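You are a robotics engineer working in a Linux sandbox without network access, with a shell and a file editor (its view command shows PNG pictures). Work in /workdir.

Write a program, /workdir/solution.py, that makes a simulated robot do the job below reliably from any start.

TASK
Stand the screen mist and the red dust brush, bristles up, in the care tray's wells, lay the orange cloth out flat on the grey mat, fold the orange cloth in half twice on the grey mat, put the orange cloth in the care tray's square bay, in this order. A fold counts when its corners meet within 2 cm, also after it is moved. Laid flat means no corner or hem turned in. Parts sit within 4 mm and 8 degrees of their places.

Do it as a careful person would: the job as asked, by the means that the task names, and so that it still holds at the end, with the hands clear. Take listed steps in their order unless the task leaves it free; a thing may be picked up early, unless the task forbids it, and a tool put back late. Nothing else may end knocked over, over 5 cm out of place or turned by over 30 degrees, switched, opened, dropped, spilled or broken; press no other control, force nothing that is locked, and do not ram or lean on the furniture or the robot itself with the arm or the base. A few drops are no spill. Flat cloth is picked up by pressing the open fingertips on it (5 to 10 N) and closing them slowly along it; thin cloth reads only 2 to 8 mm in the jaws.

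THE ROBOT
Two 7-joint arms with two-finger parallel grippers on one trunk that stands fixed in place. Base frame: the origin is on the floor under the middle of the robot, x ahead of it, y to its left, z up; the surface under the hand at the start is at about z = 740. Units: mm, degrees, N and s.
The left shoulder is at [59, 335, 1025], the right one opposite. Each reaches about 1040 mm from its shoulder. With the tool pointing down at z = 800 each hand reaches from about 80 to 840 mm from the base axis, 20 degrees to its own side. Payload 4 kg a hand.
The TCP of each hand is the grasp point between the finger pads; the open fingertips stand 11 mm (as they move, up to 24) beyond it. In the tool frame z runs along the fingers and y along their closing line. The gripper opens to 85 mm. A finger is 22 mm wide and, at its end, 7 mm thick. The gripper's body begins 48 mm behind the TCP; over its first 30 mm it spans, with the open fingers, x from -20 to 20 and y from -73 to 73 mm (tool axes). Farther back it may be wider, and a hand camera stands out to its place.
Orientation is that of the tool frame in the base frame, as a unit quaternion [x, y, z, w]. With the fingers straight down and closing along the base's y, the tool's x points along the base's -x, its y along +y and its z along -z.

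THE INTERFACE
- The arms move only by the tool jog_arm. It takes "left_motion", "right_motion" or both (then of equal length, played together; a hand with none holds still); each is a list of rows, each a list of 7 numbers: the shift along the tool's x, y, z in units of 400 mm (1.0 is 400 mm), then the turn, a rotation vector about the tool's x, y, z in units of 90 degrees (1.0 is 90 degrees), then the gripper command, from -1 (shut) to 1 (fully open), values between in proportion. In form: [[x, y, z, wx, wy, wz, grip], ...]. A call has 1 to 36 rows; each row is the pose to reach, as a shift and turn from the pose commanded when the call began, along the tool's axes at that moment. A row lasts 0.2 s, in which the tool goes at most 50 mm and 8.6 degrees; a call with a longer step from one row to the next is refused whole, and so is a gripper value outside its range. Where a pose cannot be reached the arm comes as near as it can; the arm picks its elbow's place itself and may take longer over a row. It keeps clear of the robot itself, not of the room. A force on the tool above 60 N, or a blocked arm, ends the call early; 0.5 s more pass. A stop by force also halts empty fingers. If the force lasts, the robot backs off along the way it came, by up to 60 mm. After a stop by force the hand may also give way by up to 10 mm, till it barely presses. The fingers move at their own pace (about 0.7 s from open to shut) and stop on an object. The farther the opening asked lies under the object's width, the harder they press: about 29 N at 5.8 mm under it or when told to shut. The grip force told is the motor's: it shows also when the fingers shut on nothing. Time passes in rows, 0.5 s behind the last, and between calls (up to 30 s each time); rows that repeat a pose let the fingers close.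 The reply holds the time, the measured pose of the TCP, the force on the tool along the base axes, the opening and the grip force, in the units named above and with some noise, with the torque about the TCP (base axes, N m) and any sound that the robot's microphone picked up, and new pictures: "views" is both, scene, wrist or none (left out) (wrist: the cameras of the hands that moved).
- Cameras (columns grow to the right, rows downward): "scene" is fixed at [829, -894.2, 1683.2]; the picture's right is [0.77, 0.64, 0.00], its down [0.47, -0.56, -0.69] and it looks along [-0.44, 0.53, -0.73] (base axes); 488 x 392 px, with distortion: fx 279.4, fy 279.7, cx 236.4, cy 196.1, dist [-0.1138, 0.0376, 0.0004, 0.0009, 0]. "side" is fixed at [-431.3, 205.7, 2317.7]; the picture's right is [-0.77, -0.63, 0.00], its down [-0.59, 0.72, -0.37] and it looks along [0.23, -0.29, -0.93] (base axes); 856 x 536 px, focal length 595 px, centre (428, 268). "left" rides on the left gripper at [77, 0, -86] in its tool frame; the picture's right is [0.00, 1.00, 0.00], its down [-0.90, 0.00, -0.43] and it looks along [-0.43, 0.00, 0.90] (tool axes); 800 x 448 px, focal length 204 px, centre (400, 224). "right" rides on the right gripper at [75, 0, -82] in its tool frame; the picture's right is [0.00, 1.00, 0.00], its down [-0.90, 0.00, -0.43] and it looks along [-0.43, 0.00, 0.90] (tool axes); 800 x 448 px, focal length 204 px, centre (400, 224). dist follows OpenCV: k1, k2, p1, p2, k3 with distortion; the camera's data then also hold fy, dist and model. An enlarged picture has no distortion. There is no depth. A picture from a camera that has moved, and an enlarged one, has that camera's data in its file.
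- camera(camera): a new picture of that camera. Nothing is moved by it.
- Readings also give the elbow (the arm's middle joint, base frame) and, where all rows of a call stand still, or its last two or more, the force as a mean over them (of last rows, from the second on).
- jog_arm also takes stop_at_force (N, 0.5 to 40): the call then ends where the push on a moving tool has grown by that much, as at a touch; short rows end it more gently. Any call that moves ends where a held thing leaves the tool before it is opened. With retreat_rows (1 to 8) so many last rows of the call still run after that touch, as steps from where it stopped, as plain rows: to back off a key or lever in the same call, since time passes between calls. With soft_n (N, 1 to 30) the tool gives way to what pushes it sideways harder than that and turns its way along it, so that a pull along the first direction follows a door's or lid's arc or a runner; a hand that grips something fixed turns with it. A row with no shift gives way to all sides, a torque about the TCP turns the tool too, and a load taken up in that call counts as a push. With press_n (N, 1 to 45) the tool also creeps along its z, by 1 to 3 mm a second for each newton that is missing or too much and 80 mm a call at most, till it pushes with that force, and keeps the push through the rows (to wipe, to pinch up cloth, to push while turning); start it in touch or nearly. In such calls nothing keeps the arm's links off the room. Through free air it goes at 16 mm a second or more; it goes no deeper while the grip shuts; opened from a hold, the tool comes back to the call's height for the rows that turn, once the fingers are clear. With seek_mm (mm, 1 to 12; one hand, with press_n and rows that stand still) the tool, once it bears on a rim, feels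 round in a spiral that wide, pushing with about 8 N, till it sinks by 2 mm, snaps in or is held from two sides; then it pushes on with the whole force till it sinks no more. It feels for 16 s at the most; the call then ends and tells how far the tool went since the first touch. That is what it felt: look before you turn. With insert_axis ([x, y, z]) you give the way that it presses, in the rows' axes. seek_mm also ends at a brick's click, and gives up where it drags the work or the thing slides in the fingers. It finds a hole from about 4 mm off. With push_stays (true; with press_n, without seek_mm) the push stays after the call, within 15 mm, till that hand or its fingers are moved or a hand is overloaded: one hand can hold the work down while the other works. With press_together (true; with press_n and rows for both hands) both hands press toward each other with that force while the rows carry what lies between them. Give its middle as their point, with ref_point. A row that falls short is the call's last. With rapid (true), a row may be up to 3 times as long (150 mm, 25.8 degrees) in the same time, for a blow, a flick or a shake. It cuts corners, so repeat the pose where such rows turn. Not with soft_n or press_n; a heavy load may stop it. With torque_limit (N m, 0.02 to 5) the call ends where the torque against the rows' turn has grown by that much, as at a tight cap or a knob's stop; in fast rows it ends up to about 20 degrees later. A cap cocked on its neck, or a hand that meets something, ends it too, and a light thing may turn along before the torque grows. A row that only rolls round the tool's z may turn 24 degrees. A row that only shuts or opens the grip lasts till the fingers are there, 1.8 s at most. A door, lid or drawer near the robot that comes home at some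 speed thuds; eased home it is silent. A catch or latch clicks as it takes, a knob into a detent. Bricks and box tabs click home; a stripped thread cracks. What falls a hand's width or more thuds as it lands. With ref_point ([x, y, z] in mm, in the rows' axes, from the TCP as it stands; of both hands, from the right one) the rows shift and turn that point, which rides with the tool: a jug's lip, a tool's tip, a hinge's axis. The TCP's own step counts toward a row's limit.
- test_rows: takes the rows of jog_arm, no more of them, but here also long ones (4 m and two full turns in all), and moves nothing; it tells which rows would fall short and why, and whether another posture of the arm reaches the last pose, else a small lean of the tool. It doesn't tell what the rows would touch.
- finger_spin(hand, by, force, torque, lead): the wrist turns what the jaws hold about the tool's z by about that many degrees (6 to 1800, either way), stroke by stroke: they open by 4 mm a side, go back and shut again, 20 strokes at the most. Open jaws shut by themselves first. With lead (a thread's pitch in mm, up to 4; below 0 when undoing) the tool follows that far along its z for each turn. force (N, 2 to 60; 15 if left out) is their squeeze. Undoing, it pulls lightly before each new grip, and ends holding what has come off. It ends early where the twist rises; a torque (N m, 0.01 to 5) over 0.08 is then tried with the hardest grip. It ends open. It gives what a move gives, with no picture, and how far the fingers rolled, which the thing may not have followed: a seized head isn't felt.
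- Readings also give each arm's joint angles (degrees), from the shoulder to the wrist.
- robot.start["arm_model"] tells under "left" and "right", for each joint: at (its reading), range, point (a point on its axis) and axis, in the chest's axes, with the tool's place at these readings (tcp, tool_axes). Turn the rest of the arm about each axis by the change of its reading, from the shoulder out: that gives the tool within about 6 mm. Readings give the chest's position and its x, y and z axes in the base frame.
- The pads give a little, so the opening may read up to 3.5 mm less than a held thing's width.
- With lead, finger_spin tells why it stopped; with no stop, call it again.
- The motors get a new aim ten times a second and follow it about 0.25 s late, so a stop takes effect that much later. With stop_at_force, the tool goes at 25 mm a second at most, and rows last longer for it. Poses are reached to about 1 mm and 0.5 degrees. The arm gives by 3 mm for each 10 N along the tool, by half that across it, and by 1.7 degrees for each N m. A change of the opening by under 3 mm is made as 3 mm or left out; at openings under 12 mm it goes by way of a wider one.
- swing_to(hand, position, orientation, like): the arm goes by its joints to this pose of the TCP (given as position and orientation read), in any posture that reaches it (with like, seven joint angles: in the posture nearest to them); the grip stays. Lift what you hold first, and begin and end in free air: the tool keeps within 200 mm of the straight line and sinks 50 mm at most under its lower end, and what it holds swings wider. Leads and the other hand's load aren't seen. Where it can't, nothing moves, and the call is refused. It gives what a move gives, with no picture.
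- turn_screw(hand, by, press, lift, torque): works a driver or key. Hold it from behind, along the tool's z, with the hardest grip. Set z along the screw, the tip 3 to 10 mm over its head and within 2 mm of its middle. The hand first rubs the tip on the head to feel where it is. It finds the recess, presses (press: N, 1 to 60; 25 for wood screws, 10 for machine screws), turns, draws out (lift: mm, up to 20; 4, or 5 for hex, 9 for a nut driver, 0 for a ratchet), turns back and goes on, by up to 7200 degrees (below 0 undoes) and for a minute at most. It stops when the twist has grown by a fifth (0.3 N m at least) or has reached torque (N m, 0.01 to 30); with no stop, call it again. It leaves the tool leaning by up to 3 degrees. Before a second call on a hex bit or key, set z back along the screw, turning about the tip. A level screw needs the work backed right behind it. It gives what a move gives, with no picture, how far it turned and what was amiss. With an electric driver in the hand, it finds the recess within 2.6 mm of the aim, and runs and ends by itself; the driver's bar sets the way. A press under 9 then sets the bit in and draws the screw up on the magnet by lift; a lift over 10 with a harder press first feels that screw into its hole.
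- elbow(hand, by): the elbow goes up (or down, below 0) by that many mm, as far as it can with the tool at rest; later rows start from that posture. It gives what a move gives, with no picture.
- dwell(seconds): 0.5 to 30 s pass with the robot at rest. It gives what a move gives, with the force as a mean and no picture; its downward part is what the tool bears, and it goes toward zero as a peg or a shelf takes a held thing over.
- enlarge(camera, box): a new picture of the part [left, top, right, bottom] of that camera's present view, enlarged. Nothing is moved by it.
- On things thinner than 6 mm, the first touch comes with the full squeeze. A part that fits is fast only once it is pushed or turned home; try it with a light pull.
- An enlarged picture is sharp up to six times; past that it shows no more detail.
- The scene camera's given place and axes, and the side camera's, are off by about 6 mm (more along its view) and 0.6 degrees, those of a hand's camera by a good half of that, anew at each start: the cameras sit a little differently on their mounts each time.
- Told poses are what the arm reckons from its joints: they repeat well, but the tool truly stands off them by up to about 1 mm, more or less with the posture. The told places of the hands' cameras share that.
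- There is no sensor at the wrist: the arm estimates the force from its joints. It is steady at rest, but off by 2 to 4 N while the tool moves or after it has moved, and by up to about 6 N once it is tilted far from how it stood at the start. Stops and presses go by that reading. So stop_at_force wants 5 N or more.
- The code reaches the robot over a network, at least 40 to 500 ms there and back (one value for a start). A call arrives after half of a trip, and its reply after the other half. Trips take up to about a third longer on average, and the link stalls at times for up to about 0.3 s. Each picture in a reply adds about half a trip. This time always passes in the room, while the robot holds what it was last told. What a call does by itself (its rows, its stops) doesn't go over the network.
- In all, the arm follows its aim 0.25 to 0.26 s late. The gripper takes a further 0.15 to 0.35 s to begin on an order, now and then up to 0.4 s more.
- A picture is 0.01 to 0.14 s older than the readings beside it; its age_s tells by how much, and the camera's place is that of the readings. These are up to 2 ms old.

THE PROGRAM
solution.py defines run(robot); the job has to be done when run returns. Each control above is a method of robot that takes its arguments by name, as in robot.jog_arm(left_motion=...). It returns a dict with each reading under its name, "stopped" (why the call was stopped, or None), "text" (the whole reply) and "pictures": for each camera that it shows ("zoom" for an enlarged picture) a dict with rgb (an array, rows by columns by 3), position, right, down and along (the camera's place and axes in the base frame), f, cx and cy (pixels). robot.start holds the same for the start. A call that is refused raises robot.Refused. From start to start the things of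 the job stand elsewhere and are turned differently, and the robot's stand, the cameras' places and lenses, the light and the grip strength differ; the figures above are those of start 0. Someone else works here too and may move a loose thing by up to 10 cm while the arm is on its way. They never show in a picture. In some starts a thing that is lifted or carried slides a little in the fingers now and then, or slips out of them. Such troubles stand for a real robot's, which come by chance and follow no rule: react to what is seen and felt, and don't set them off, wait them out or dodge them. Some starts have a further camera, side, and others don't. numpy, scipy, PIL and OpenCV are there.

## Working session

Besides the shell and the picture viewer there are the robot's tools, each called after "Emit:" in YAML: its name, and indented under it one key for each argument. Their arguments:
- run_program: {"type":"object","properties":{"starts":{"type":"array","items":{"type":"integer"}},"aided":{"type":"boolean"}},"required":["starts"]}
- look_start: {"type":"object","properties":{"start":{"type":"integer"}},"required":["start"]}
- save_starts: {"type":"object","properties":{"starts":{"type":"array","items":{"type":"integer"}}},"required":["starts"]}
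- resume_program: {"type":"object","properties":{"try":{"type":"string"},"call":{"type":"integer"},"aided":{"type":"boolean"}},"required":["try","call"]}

Start 0 reads:
time_s: 0.0
left_position: [496.5, 220.5, 982.7]
left_orientation: [-0.001, 1.0, 0.0, 0.001]
left_contact_force: [0.0, 0.0, 0.0]
left_ft_torque: [0.0, 0.0, 0.0]
left_grip_width: 85.1
left_grip_force: 0.0
left_joint angles: [-13.6, 28.3, -42.1, 89.4, 19.7, 70.0, 148.0]
left_elbow: [248.1, 383.0, 1396.9]
right_position: [494.7, -223.5, 1034.9]
right_orientation: [0.0, 1.0, 0.0, 0.0]
right_contact_force: [0.0, 0.0, 0.0]
right_ft_torque: [0.0, 0.0, 0.0]
right_grip_width: 85.1
right_grip_force: 0.0
right_joint angles: [-24.7, 33.5, -65.8, 82.7, 30.4, 83.2, 139.1]
right_elbow: [262.9, -433.0, 1379.1]
chest position: [0.1, 0.1, 1025.0]
chest axes: [[1.0, 0.0004, 0.0], [-0.0004, 1.0, 0.0], [0.0, 0.0, 1.0]]
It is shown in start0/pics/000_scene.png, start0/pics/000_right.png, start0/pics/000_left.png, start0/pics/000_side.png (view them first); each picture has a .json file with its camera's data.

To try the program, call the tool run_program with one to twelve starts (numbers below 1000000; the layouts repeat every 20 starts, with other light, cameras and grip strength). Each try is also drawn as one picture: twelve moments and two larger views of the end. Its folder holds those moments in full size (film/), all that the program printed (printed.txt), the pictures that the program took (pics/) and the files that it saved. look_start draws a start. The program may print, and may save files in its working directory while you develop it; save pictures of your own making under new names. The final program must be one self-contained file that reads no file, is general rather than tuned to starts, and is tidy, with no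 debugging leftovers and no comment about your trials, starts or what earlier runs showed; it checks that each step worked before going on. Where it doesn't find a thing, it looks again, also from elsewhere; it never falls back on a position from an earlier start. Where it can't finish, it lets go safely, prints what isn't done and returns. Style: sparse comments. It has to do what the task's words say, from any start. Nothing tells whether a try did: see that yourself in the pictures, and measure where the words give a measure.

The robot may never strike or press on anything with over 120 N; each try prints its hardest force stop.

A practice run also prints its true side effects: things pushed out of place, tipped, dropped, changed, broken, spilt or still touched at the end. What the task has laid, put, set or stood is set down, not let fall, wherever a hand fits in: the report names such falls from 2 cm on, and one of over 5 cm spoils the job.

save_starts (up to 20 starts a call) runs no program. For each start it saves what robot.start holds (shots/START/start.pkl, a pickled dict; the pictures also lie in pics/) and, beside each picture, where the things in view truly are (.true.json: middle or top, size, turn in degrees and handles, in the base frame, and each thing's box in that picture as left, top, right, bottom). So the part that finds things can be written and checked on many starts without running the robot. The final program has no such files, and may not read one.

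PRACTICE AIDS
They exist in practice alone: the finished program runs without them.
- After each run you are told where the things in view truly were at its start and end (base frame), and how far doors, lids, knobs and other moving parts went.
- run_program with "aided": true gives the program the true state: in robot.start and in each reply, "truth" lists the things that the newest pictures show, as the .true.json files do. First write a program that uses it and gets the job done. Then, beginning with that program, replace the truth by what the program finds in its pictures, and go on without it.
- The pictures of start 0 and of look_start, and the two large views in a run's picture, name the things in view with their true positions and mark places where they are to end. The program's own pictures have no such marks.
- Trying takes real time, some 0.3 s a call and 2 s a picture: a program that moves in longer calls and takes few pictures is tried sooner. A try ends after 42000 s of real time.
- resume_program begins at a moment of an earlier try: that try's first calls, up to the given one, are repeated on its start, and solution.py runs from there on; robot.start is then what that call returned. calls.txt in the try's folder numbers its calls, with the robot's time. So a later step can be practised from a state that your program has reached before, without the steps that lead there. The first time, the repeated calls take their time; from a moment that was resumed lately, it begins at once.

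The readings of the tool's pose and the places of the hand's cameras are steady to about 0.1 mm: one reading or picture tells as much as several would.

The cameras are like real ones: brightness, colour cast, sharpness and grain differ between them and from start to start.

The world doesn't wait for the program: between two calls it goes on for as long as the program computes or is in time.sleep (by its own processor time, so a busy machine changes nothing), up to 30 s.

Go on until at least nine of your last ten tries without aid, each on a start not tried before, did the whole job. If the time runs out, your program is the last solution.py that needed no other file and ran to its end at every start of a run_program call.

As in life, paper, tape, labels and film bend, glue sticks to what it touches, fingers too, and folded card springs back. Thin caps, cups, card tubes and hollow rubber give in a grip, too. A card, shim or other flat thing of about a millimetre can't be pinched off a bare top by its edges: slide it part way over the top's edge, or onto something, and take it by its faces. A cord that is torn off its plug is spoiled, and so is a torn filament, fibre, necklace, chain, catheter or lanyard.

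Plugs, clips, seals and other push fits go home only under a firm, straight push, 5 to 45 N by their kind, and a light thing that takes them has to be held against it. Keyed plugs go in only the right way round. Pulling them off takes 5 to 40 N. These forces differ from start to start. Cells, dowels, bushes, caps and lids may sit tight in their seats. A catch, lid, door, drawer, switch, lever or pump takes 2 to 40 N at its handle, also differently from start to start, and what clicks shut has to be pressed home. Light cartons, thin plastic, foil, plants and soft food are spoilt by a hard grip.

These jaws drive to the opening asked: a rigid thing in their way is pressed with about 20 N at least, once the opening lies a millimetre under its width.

```bash
cd /workdir; ls -laR . | head -50; for f in start0/pics/*.json; do echo $f; cat $f; echo; done; nproc; free -g; python3 -V
```

```text
.:
total 16
drwxr-xr-x  4 agent agent 4096 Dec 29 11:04 .
drwxr-xr-x 22 root  root  4096 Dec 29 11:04 ..
drwxr-xr-x  2 agent agent 4096 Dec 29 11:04 pics
drwxr-xr-x  3 agent agent 4096 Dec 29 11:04 start0

./pics:
total 8
drwxr-xr-x 2 agent agent 4096 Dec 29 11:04 .
drwxr-xr-x 4 agent agent 4096 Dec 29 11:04 ..

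./start0:
total 12
drwxr-xr-x 3 agent agent 4096 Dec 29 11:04 .
drwxr-xr-x 4 agent agent 4096 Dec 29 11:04 ..
drwxr-xr-x 2 agent agent 4096 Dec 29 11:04 pics

./start0/pics:
total 1904
drwxr-xr-x 2 agent agent   4096 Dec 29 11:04 .
drwxr-xr-x 3 agent agent   4096 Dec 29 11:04 ..
-rw-r--r-- 1 agent agent    194 Jan  1  1970 000_left.json
-rw-r--r-- 1 agent agent 505105 Jan  1  1970 000_left.png
-rw-r--r-- 1 agent agent    196 Jan  1  1970 000_right.json
-rw-r--r-- 1 agent agent 480098 Jan  1  1970 000_right.png
-rw-r--r-- 1 agent agent    273 Jan  1  1970 000_scene.json
-rw-r--r-- 1 agent agent 272107 Jan  1  1970 000_scene.png
-rw-r--r-- 1 agent agent    197 Jan  1  1970 000_side.json
-rw-r--r-- 1 agent agent 656650 Jan  1  1970 000_side.png
start0/pics/000_left.json
{"position": [419.2, 221.6, 1068.2], "right": [-0.0007, 1.0, -0.0031], "down": [0.9027, 0.002, 0.4303], "along": [0.4303, -0.0024, -0.9027], "f": 204.5, "cx": 400.0, "cy": 224.0, "age_s": 0.122}
start0/pics/000_right.json
{"position": [419.2, -224.0, 1117.4], "right": [-0.0002, 1.0, -0.0021], "down": [0.9034, 0.0011, 0.4288], "along": [0.4289, -0.0018, -0.9034], "f": 204.5, "cx": 400.0, "cy": 224.0, "age_s": 0.114}
start0/pics/000_scene.json
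{"position": [829.0, -894.2, 1683.2], "right": [0.7677, 0.6408, 0.0], "down": [0.4665, -0.5589, -0.6855], "along": [-0.4393, 0.5263, -0.728], "f": 279.4, "cx": 236.4, "cy": 196.1, "fy": 279.7, "dist": [-0.1138, 0.0376, 0.0004, 0.0009, 0], "model": "radial", "age_s": 0.126}
start0/pics/000_side.json
{"position": [-431.3, 205.7, 2317.7], "right": [-0.7743, -0.6328, 0.0], "down": [-0.5877, 0.7192, -0.3706], "along": [0.2345, -0.287, -0.9288], "f": 595.2, "cx": 428.0, "cy": 268.0, "age_s": 0.125}
2
               total        used        free      shared  buff/cache   available
Mem:               3           0           3           0           0           3
Swap:              0           0           0
Python 3.13.15
```

View /workdir/start0/pics/000_scene.png

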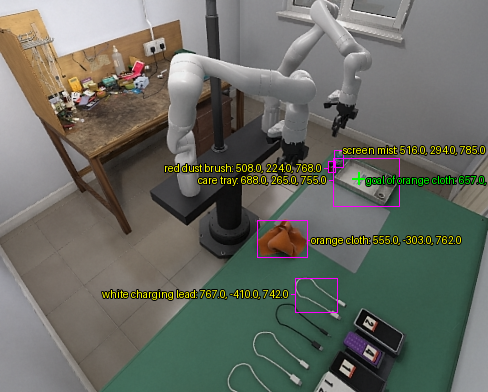

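View /workdir/start0/pics/000_right.png

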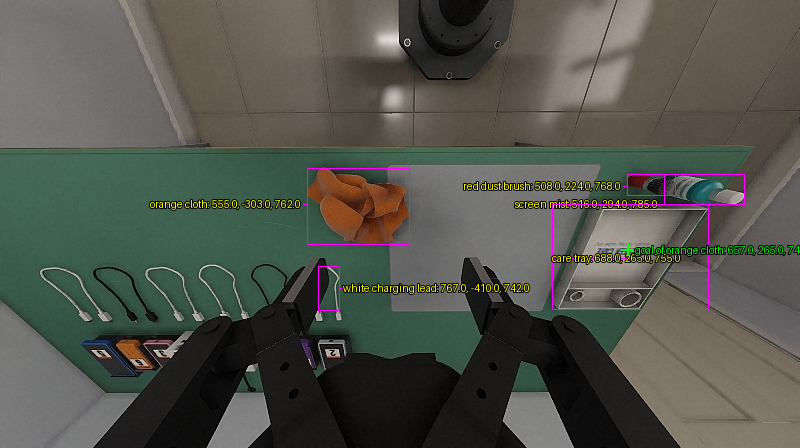

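View /workdir/start0/pics/000_left.png

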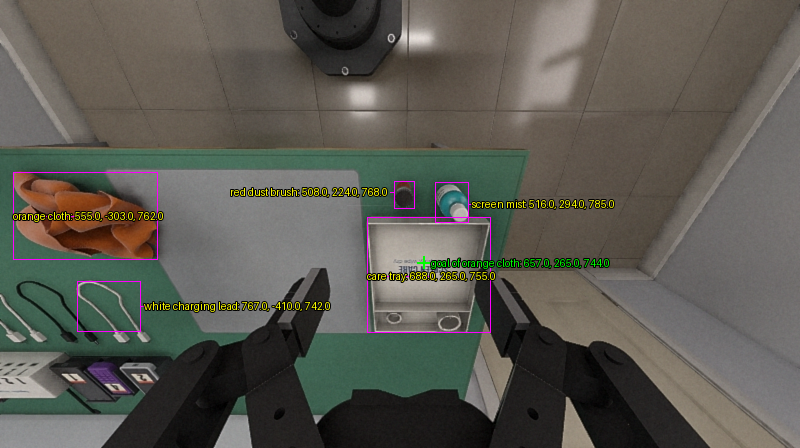

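View /workdir/start0/pics/000_side.png

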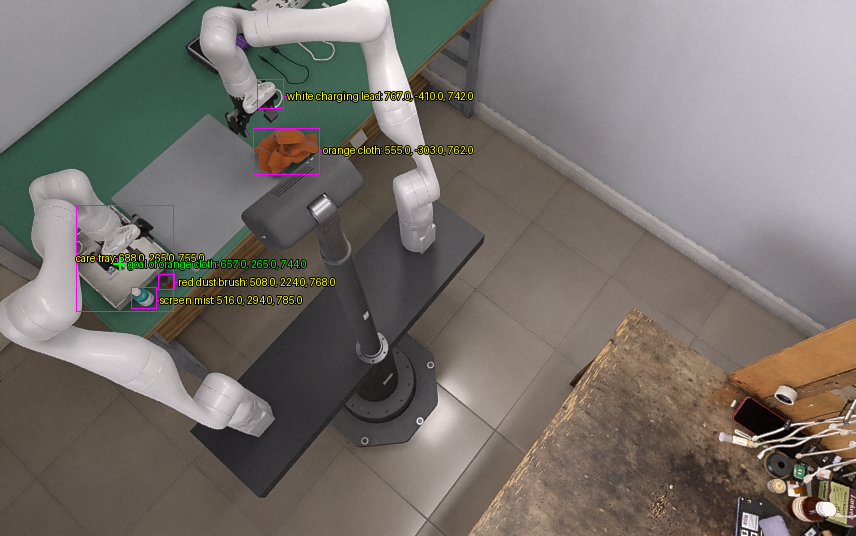

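Emit:
save_starts:
  starts: [0,1,2,3,4,5,6,7,8,9,10,11,12,13,14,15,16,17,18,19]

```text
shots/0: start.pkl, pics/000_scene.true.json, pics/000_right.true.json, pics/000_left.true.json, pics/000_side.true.json
shots/1: start.pkl, pics/000_scene.true.json, pics/000_right.true.json, pics/000_left.true.json, pics/000_side.true.json
shots/2: start.pkl, pics/000_scene.true.json, pics/000_right.true.json, pics/000_left.true.json, pics/000_side.true.json
shots/3: start.pkl, pics/000_scene.true.json, pics/000_right.true.json, pics/000_left.true.json, pics/000_side.true.json
shots/4: start.pkl, pics/000_scene.true.json, pics/000_right.true.json, pics/000_left.true.json, pics/000_side.true.json
shots/5: start.pkl, pics/000_scene.true.json, pics/000_right.true.json, pics/000_left.true.json, pics/000_side.true.json
shots/6: start.pkl, pics/000_scene.true.json, pics/000_right.true.json, pics/000_left.true.json, pics/000_side.true.json
shots/7: start.pkl, pics/000_scene.true.json, pics/000_right.true.json, pics/000_left.true.json, pics/000_side.true.json
shots/8: start.pkl, pics/000_scene.true.json, pics/000_right.true.json, pics/000_left.true.json, pics/000_side.true.json
shots/9: start.pkl, pics/000_scene.true.json, pics/000_right.true.json, pics/000_left.true.json, pics/000_side.true.json
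shots/10: start.pkl, pics/000_scene.true.json, pics/000_right.true.json, pics/000_left.true.json, pics/000_side.true.json
shots/11: start.pkl, pics/000_scene.true.json, pics/000_right.true.json, pics/000_left.true.json, pics/000_side.true.json
shots/12: start.pkl, pics/000_scene.true.json, pics/000_right.true.json, pics/000_left.true.json, pics/000_side.true.json
shots/13: start.pkl, pics/000_scene.true.json, pics/000_right.true.json, pics/000_left.true.json, pics/000_side.true.json
shots/14: start.pkl, pics/000_scene.true.json, pics/000_right.true.json, pics/000_left.true.json, pics/000_side.true.json
shots/15: start.pkl, pics/000_scene.true.json, pics/000_right.true.json, pics/000_left.true.json, pics/000_side.true.json
shots/16: start.pkl, pics/000_scene.true.json, pics/000_right.true.json, pics/000_left.true.json, pics/000_side.true.json
shots/17: start.pkl, pics/000_scene.true.json, pics/000_right.true.json, pics/000_left.true.json, pics/000_side.true.json
shots/18: start.pkl, pics/000_scene.true.json, pics/000_right.true.json, pics/000_left.true.json, pics/000_side.true.json
shots/19: start.pkl, pics/000_scene.true.json, pics/000_right.true.json, pics/000_left.true.json, pics/000_side.true.json
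```

```bash
cd /workdir; ls shots/0 shots/0/pics shots/1/pics; cat shots/0/pics/000_left.true.json; echo; cat shots/0/pics/000_scene.true.json; python3 -c "
import pickle,numpy as np
d=pickle.load(open('shots/0/start.pkl','rb'))
for k,v in d.items():
    if k=='pictures':
        for c,p in v.items(): print(c,{a:(b.shape if a=='rgb' else b) for a,b in p.items()})
    else: print(k,v)
"; pip list 2>/dev/null
```

```text
shots/0:
pics
start.pkl

shots/0/pics:
000_left.json
000_left.png
000_left.true.json
000_right.json
000_right.png
000_right.true.json
000_scene.json
000_scene.png
000_scene.true.json
000_side.json
000_side.png
000_side.true.json

shots/1/pics:
000_left.json
000_left.png
000_left.true.json
000_right.json
000_right.png
000_right.true.json
000_scene.json
000_scene.png
000_scene.true.json
000_side.json
000_side.png
000_side.true.json
{"time_s": 0.0, "things": [{"name": "screen mist", "centre": [516.0, 294.0, 785.0], "size": [38.0, 38.0, 91.0], "yaw": -87.0, "tilt": 0, "foot_top_z": [740.0, 831.0], "box": [435, 182, 468, 222]}, {"name": "red dust brush", "centre": [508.0, 224.0, 768.0], "size": [26.0, 25.0, 56.0], "yaw": 44.0, "tilt": 0, "foot_top_z": [740.0, 796.0], "box": [394, 181, 414, 208]}, {"name": "orange cloth", "centre": [555.0, -303.0, 762.0], "corners": [[481.0, -362.0, 751.0], [534.0, -404.0, 741.0], [635.0, -234.0, 752.0], [518.0, -209.0, 767.0]], "top_z": 808.0, "own_corners": [[553.0, -313.0, 741.0], [534.0, -404.0, 741.0], [555.0, -283.0, 808.0], [616.0, -231.0, 741.0]], "lies_open": 0.27, "box": [13, 172, 157, 259]}, {"name": "grey mat", "top": [668.0, -45.0, 740.0], "size": [400.0, 380.0], "yaw": -90.0}, {"name": "care tray's square bay", "top": [657.0, 265.0, 744.0], "size": [190.0, 190.0], "yaw": -90.0}, {"name": "care tray", "centre": [688.0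, 265.0, 755.0], "size": [200.0, 262.0, 30.0], "yaw": -90.0, "tilt": 0, "foot_top_z": [740.0, 770.0], "box": [367, 217, 490, 332]}, {"name": "white charging lead", "centre": [767.0, -410.0, 742.0], "corners": [[711.0, -387.0, 742.0], [714.0, -437.0, 742.0], [847.0, -436.0, 744.0], [847.0, -384.0, 744.0]], "top_z": 744.0, "box": [77, 281, 140, 331]}]}
{"time_s": 0.0, "things": [{"name": "screen mist", "centre": [516.0, 294.0, 785.0], "size": [38.0, 38.0, 91.0], "yaw": -87.0, "tilt": 0, "foot_top_z": [740.0, 831.0], "box": [334, 150, 343, 167]}, {"name": "red dust brush", "centre": [508.0, 224.0, 768.0], "size": [26.0, 25.0, 56.0], "yaw": 44.0, "tilt": 0, "foot_top_z": [740.0, 796.0], "box": [328, 161, 335, 172]}, {"name": "orange cloth", "centre": [555.0, -303.0, 762.0], "corners": [[481.0, -362.0, 751.0], [534.0, -404.0, 741.0], [635.0, -234.0, 752.0], [518.0, -209.0, 767.0]], "top_z": 808.0, "own_corners": [[553.0, -313.0, 741.0], [534.0, -404.0, 741.0], [555.0, -283.0, 808.0], [616.0, -231.0, 741.0]], "lies_open": 0.27, "box": [257, 220, 307, 257]}, {"name": "grey mat", "top": [668.0, -45.0, 740.0], "size": [400.0, 380.0], "yaw": -90.0}, {"name": "care tray's square bay", "top": [657.0, 265.0, 744.0], "size": [190.0, 190.0], "yaw": -90.0}, {"name": "care tray", "centre": [688.0, 265.0, 755.0], "size": [200.0, 262.0, 30.0], "yaw": -90.0, "tilt": 0, "foot_top_z": [740.0, 770.0], "box": [333, 158, 399, 206]}, {"name": "white charging lead", "centre": [767.0, -410.0, 742.0], "corners": [[711.0, -387.0, 742.0], [714.0, -437.0, 742.0], [847.0, -436.0, 744.0], [847.0, -384.0, 744.0]], "top_z": 744.0, "box": [295, 278, 337, 312]}]}stopped None
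text time_s: 0.0
left_position: [496.5, 220.5, 982.7]
left_orientation: [-0.001, 1.0, 0.0, 0.001]
left_contact_force: [0.0, 0.0, 0.0]
left_ft_torque: [0.0, 0.0, 0.0]
left_grip_width: 85.1
left_grip_force: 0.0
left_joint angles: [-13.6, 28.3, -42.1, 89.4, 19.7, 70.0, 148.0]
left_elbow: [248.1, 383.0, 1396.9]
right_position: [494.7, -223.5, 1034.9]
right_orientation: [0.0, 1.0, 0.0, 0.0]
right_contact_force: [0.0, 0.0, 0.0]
right_ft_torque: [0.0, 0.0, 0.0]
right_grip_width: 85.1
right_grip_force: 0.0
right_joint angles: [-24.7, 33.5, -65.8, 82.7, 30.4, 83.2, 139.1]
right_elbow: [262.9, -433.0, 1379.1]
chest position: [0.1, 0.1, 1025.0]
chest axes: [[1.0, 0.0004, 0.0], [-0.0004, 1.0, 0.0], [0.0, 0.0, 1.0]]
time_s 0.0
left_position [496.5, 220.5, 982.7]
left_orientation [-0.001, 1.0, 0.0, 0.001]
left_contact_force [0.0, 0.0, 0.0]
left_ft_torque [0.0, 0.0, 0.0]
left_grip_width 85.1
left_grip_force 0.0
left_joint angles [-13.6, 28.3, -42.1, 89.4, 19.7, 70.0, 148.0]
left_elbow [248.1, 383.0, 1396.9]
right_position [494.7, -223.5, 1034.9]
right_orientation [0.0, 1.0, 0.0, 0.0]
right_contact_force [0.0, 0.0, 0.0]
right_ft_torque [0.0, 0.0, 0.0]
right_grip_width 85.1
right_grip_force 0.0
right_joint angles [-24.7, 33.5, -65.8, 82.7, 30.4, 83.2, 139.1]
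right_elbow [262.9, -433.0, 1379.1]
chest position [0.1, 0.1, 1025.0]
chest axes [[1.0, 0.0004, 0.0], [-0.0004, 1.0, 0.0], [0.0, 0.0, 1.0]]
scene {'position': array([ 829. , -894.2, 1683.2]), 'right': array([0.7677, 0.6408, 0.    ]), 'down': array([ 0.4665, -0.5589, -0.6855]), 'along': array([-0.4393,  0.5263, -0.728 ]), 'f': 279.4, 'cx': 236.4, 'cy': 196.1, 'fy': 279.7, 'dist': array([-0.1138,  0.0376,  0.0004,  0.0009,  0.    ]), 'model': 'radial', 'age_s': 0.126, 'rgb': (392, 488, 3)}
right {'position': array([ 419.2, -224. , 1117.4]), 'right': array([-2.0e-04,  1.0e+00, -2.1e-03]), 'down': array([0.9034, 0.0011, 0.4288]), 'along': array([ 0.4289, -0.0018, -0.9034]), 'f': 204.5, 'cx': 400.0, 'cy': 224.0, 'age_s': 0.114, 'rgb': (448, 800, 3)}
left {'position': array([ 419.2,  221.6, 1068.2]), 'right': array([-7.0e-04,  1.0e+00, -3.1e-03]), 'down': array([0.9027, 0.002 , 0.4303]), 'along': array([ 0.4303, -0.0024, -0.9027]), 'f': 204.5, 'cx': 400.0, 'cy': 224.0, 'age_s': 0.122, 'rgb': (448, 800, 3)}
side {'position': array([-431.3,  205.7, 2317.7]), 'right': array([-0.7743, -0.6328,  0.    ]), 'down': array([-0.5877,  0.7192, -0.3706]), 'along': array([ 0.2345, -0.287 , -0.9288]), 'f': 595.2, 'cx': 428.0, 'cy': 268.0, 'age_s': 0.125, 'rgb': (536, 856, 3)}
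arm_model {'left': {'at': [-13.55, 28.25, -42.08, 89.37, 19.72, 69.95, 148.03], 'range': [[-175.0, 175.0], [-126.0, 126.0], [-175.0, 175.0], [2.0, 145.0], [-175.0, 175.0], [-117.0, 117.0], [-175.0, 175.0]], 'point': [[60.0, 330.0, -128.4], [58.7, 335.2, 0.0], [154.1, 364.8, 185.3], [248.3, 382.6, 372.7], [412.0, 273.5, 303.5], [496.4, 220.7, 267.3], [496.5, 220.4, 99.8]], 'axis': [[0.0, 0.0, -1.0], [-0.2343, 0.9722, 0.0], [0.4602, 0.1109, 0.8809], [0.4, 0.8599, -0.3173], [0.7976, -0.4971, -0.3417], [0.5289, 0.8487, -0.0001], [0.001, -0.0007, -1.0]], 'slides': [False, False, False, False, False, False, False], 'tcp': [496.6, 220.3, -42.2], 'tool_axes': [[-1.0, -0.0006, -0.001], [-0.0006, 1.0, -0.0007], [0.001, -0.0007, -1.0]]}, 'right': {'at': [-24.67, 33.5, -65.76, 82.72, 30.43, 83.17, 139.06], 'range': [[-175.0, 175.0], [-126.0, 126.0], [-175.0, 175.0], [2.0, 145.0], [-175.0, 175.0], [-117.0, 117.0], [-175.0, 175.0]], 'point': [[60.0, -330.0, -128.4], [57.8, -334.9, 0.0], [160.6, -389.2, 175.4], [262.8, -433.2, 354.1], [415.8, -293.1, 332.4], [495.1, -224.0, 319.8], [494.9, -223.9, 152.4]], 'axis': [[0.0, 0.0, 1.0], [0.4174, 0.9087, 0.0], [-0.5016, 0.2304, -0.8339], [-0.5196, 0.6904, 0.5033], [-0.7497, -0.651, 0.1191], [-0.6556, 0.7551, 0.0006], [0.0005, -0.0003, 1.0]], 'slides': [False, False, False, False, False, False, False], 'tcp': [494.8, -223.8, 10.3], 'tool_axes': [[-1.0, -0.0004, 0.0005], [-0.0004, 1.0, 0.0003], [-0.0005, 0.0003, -1.0]]}}
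```

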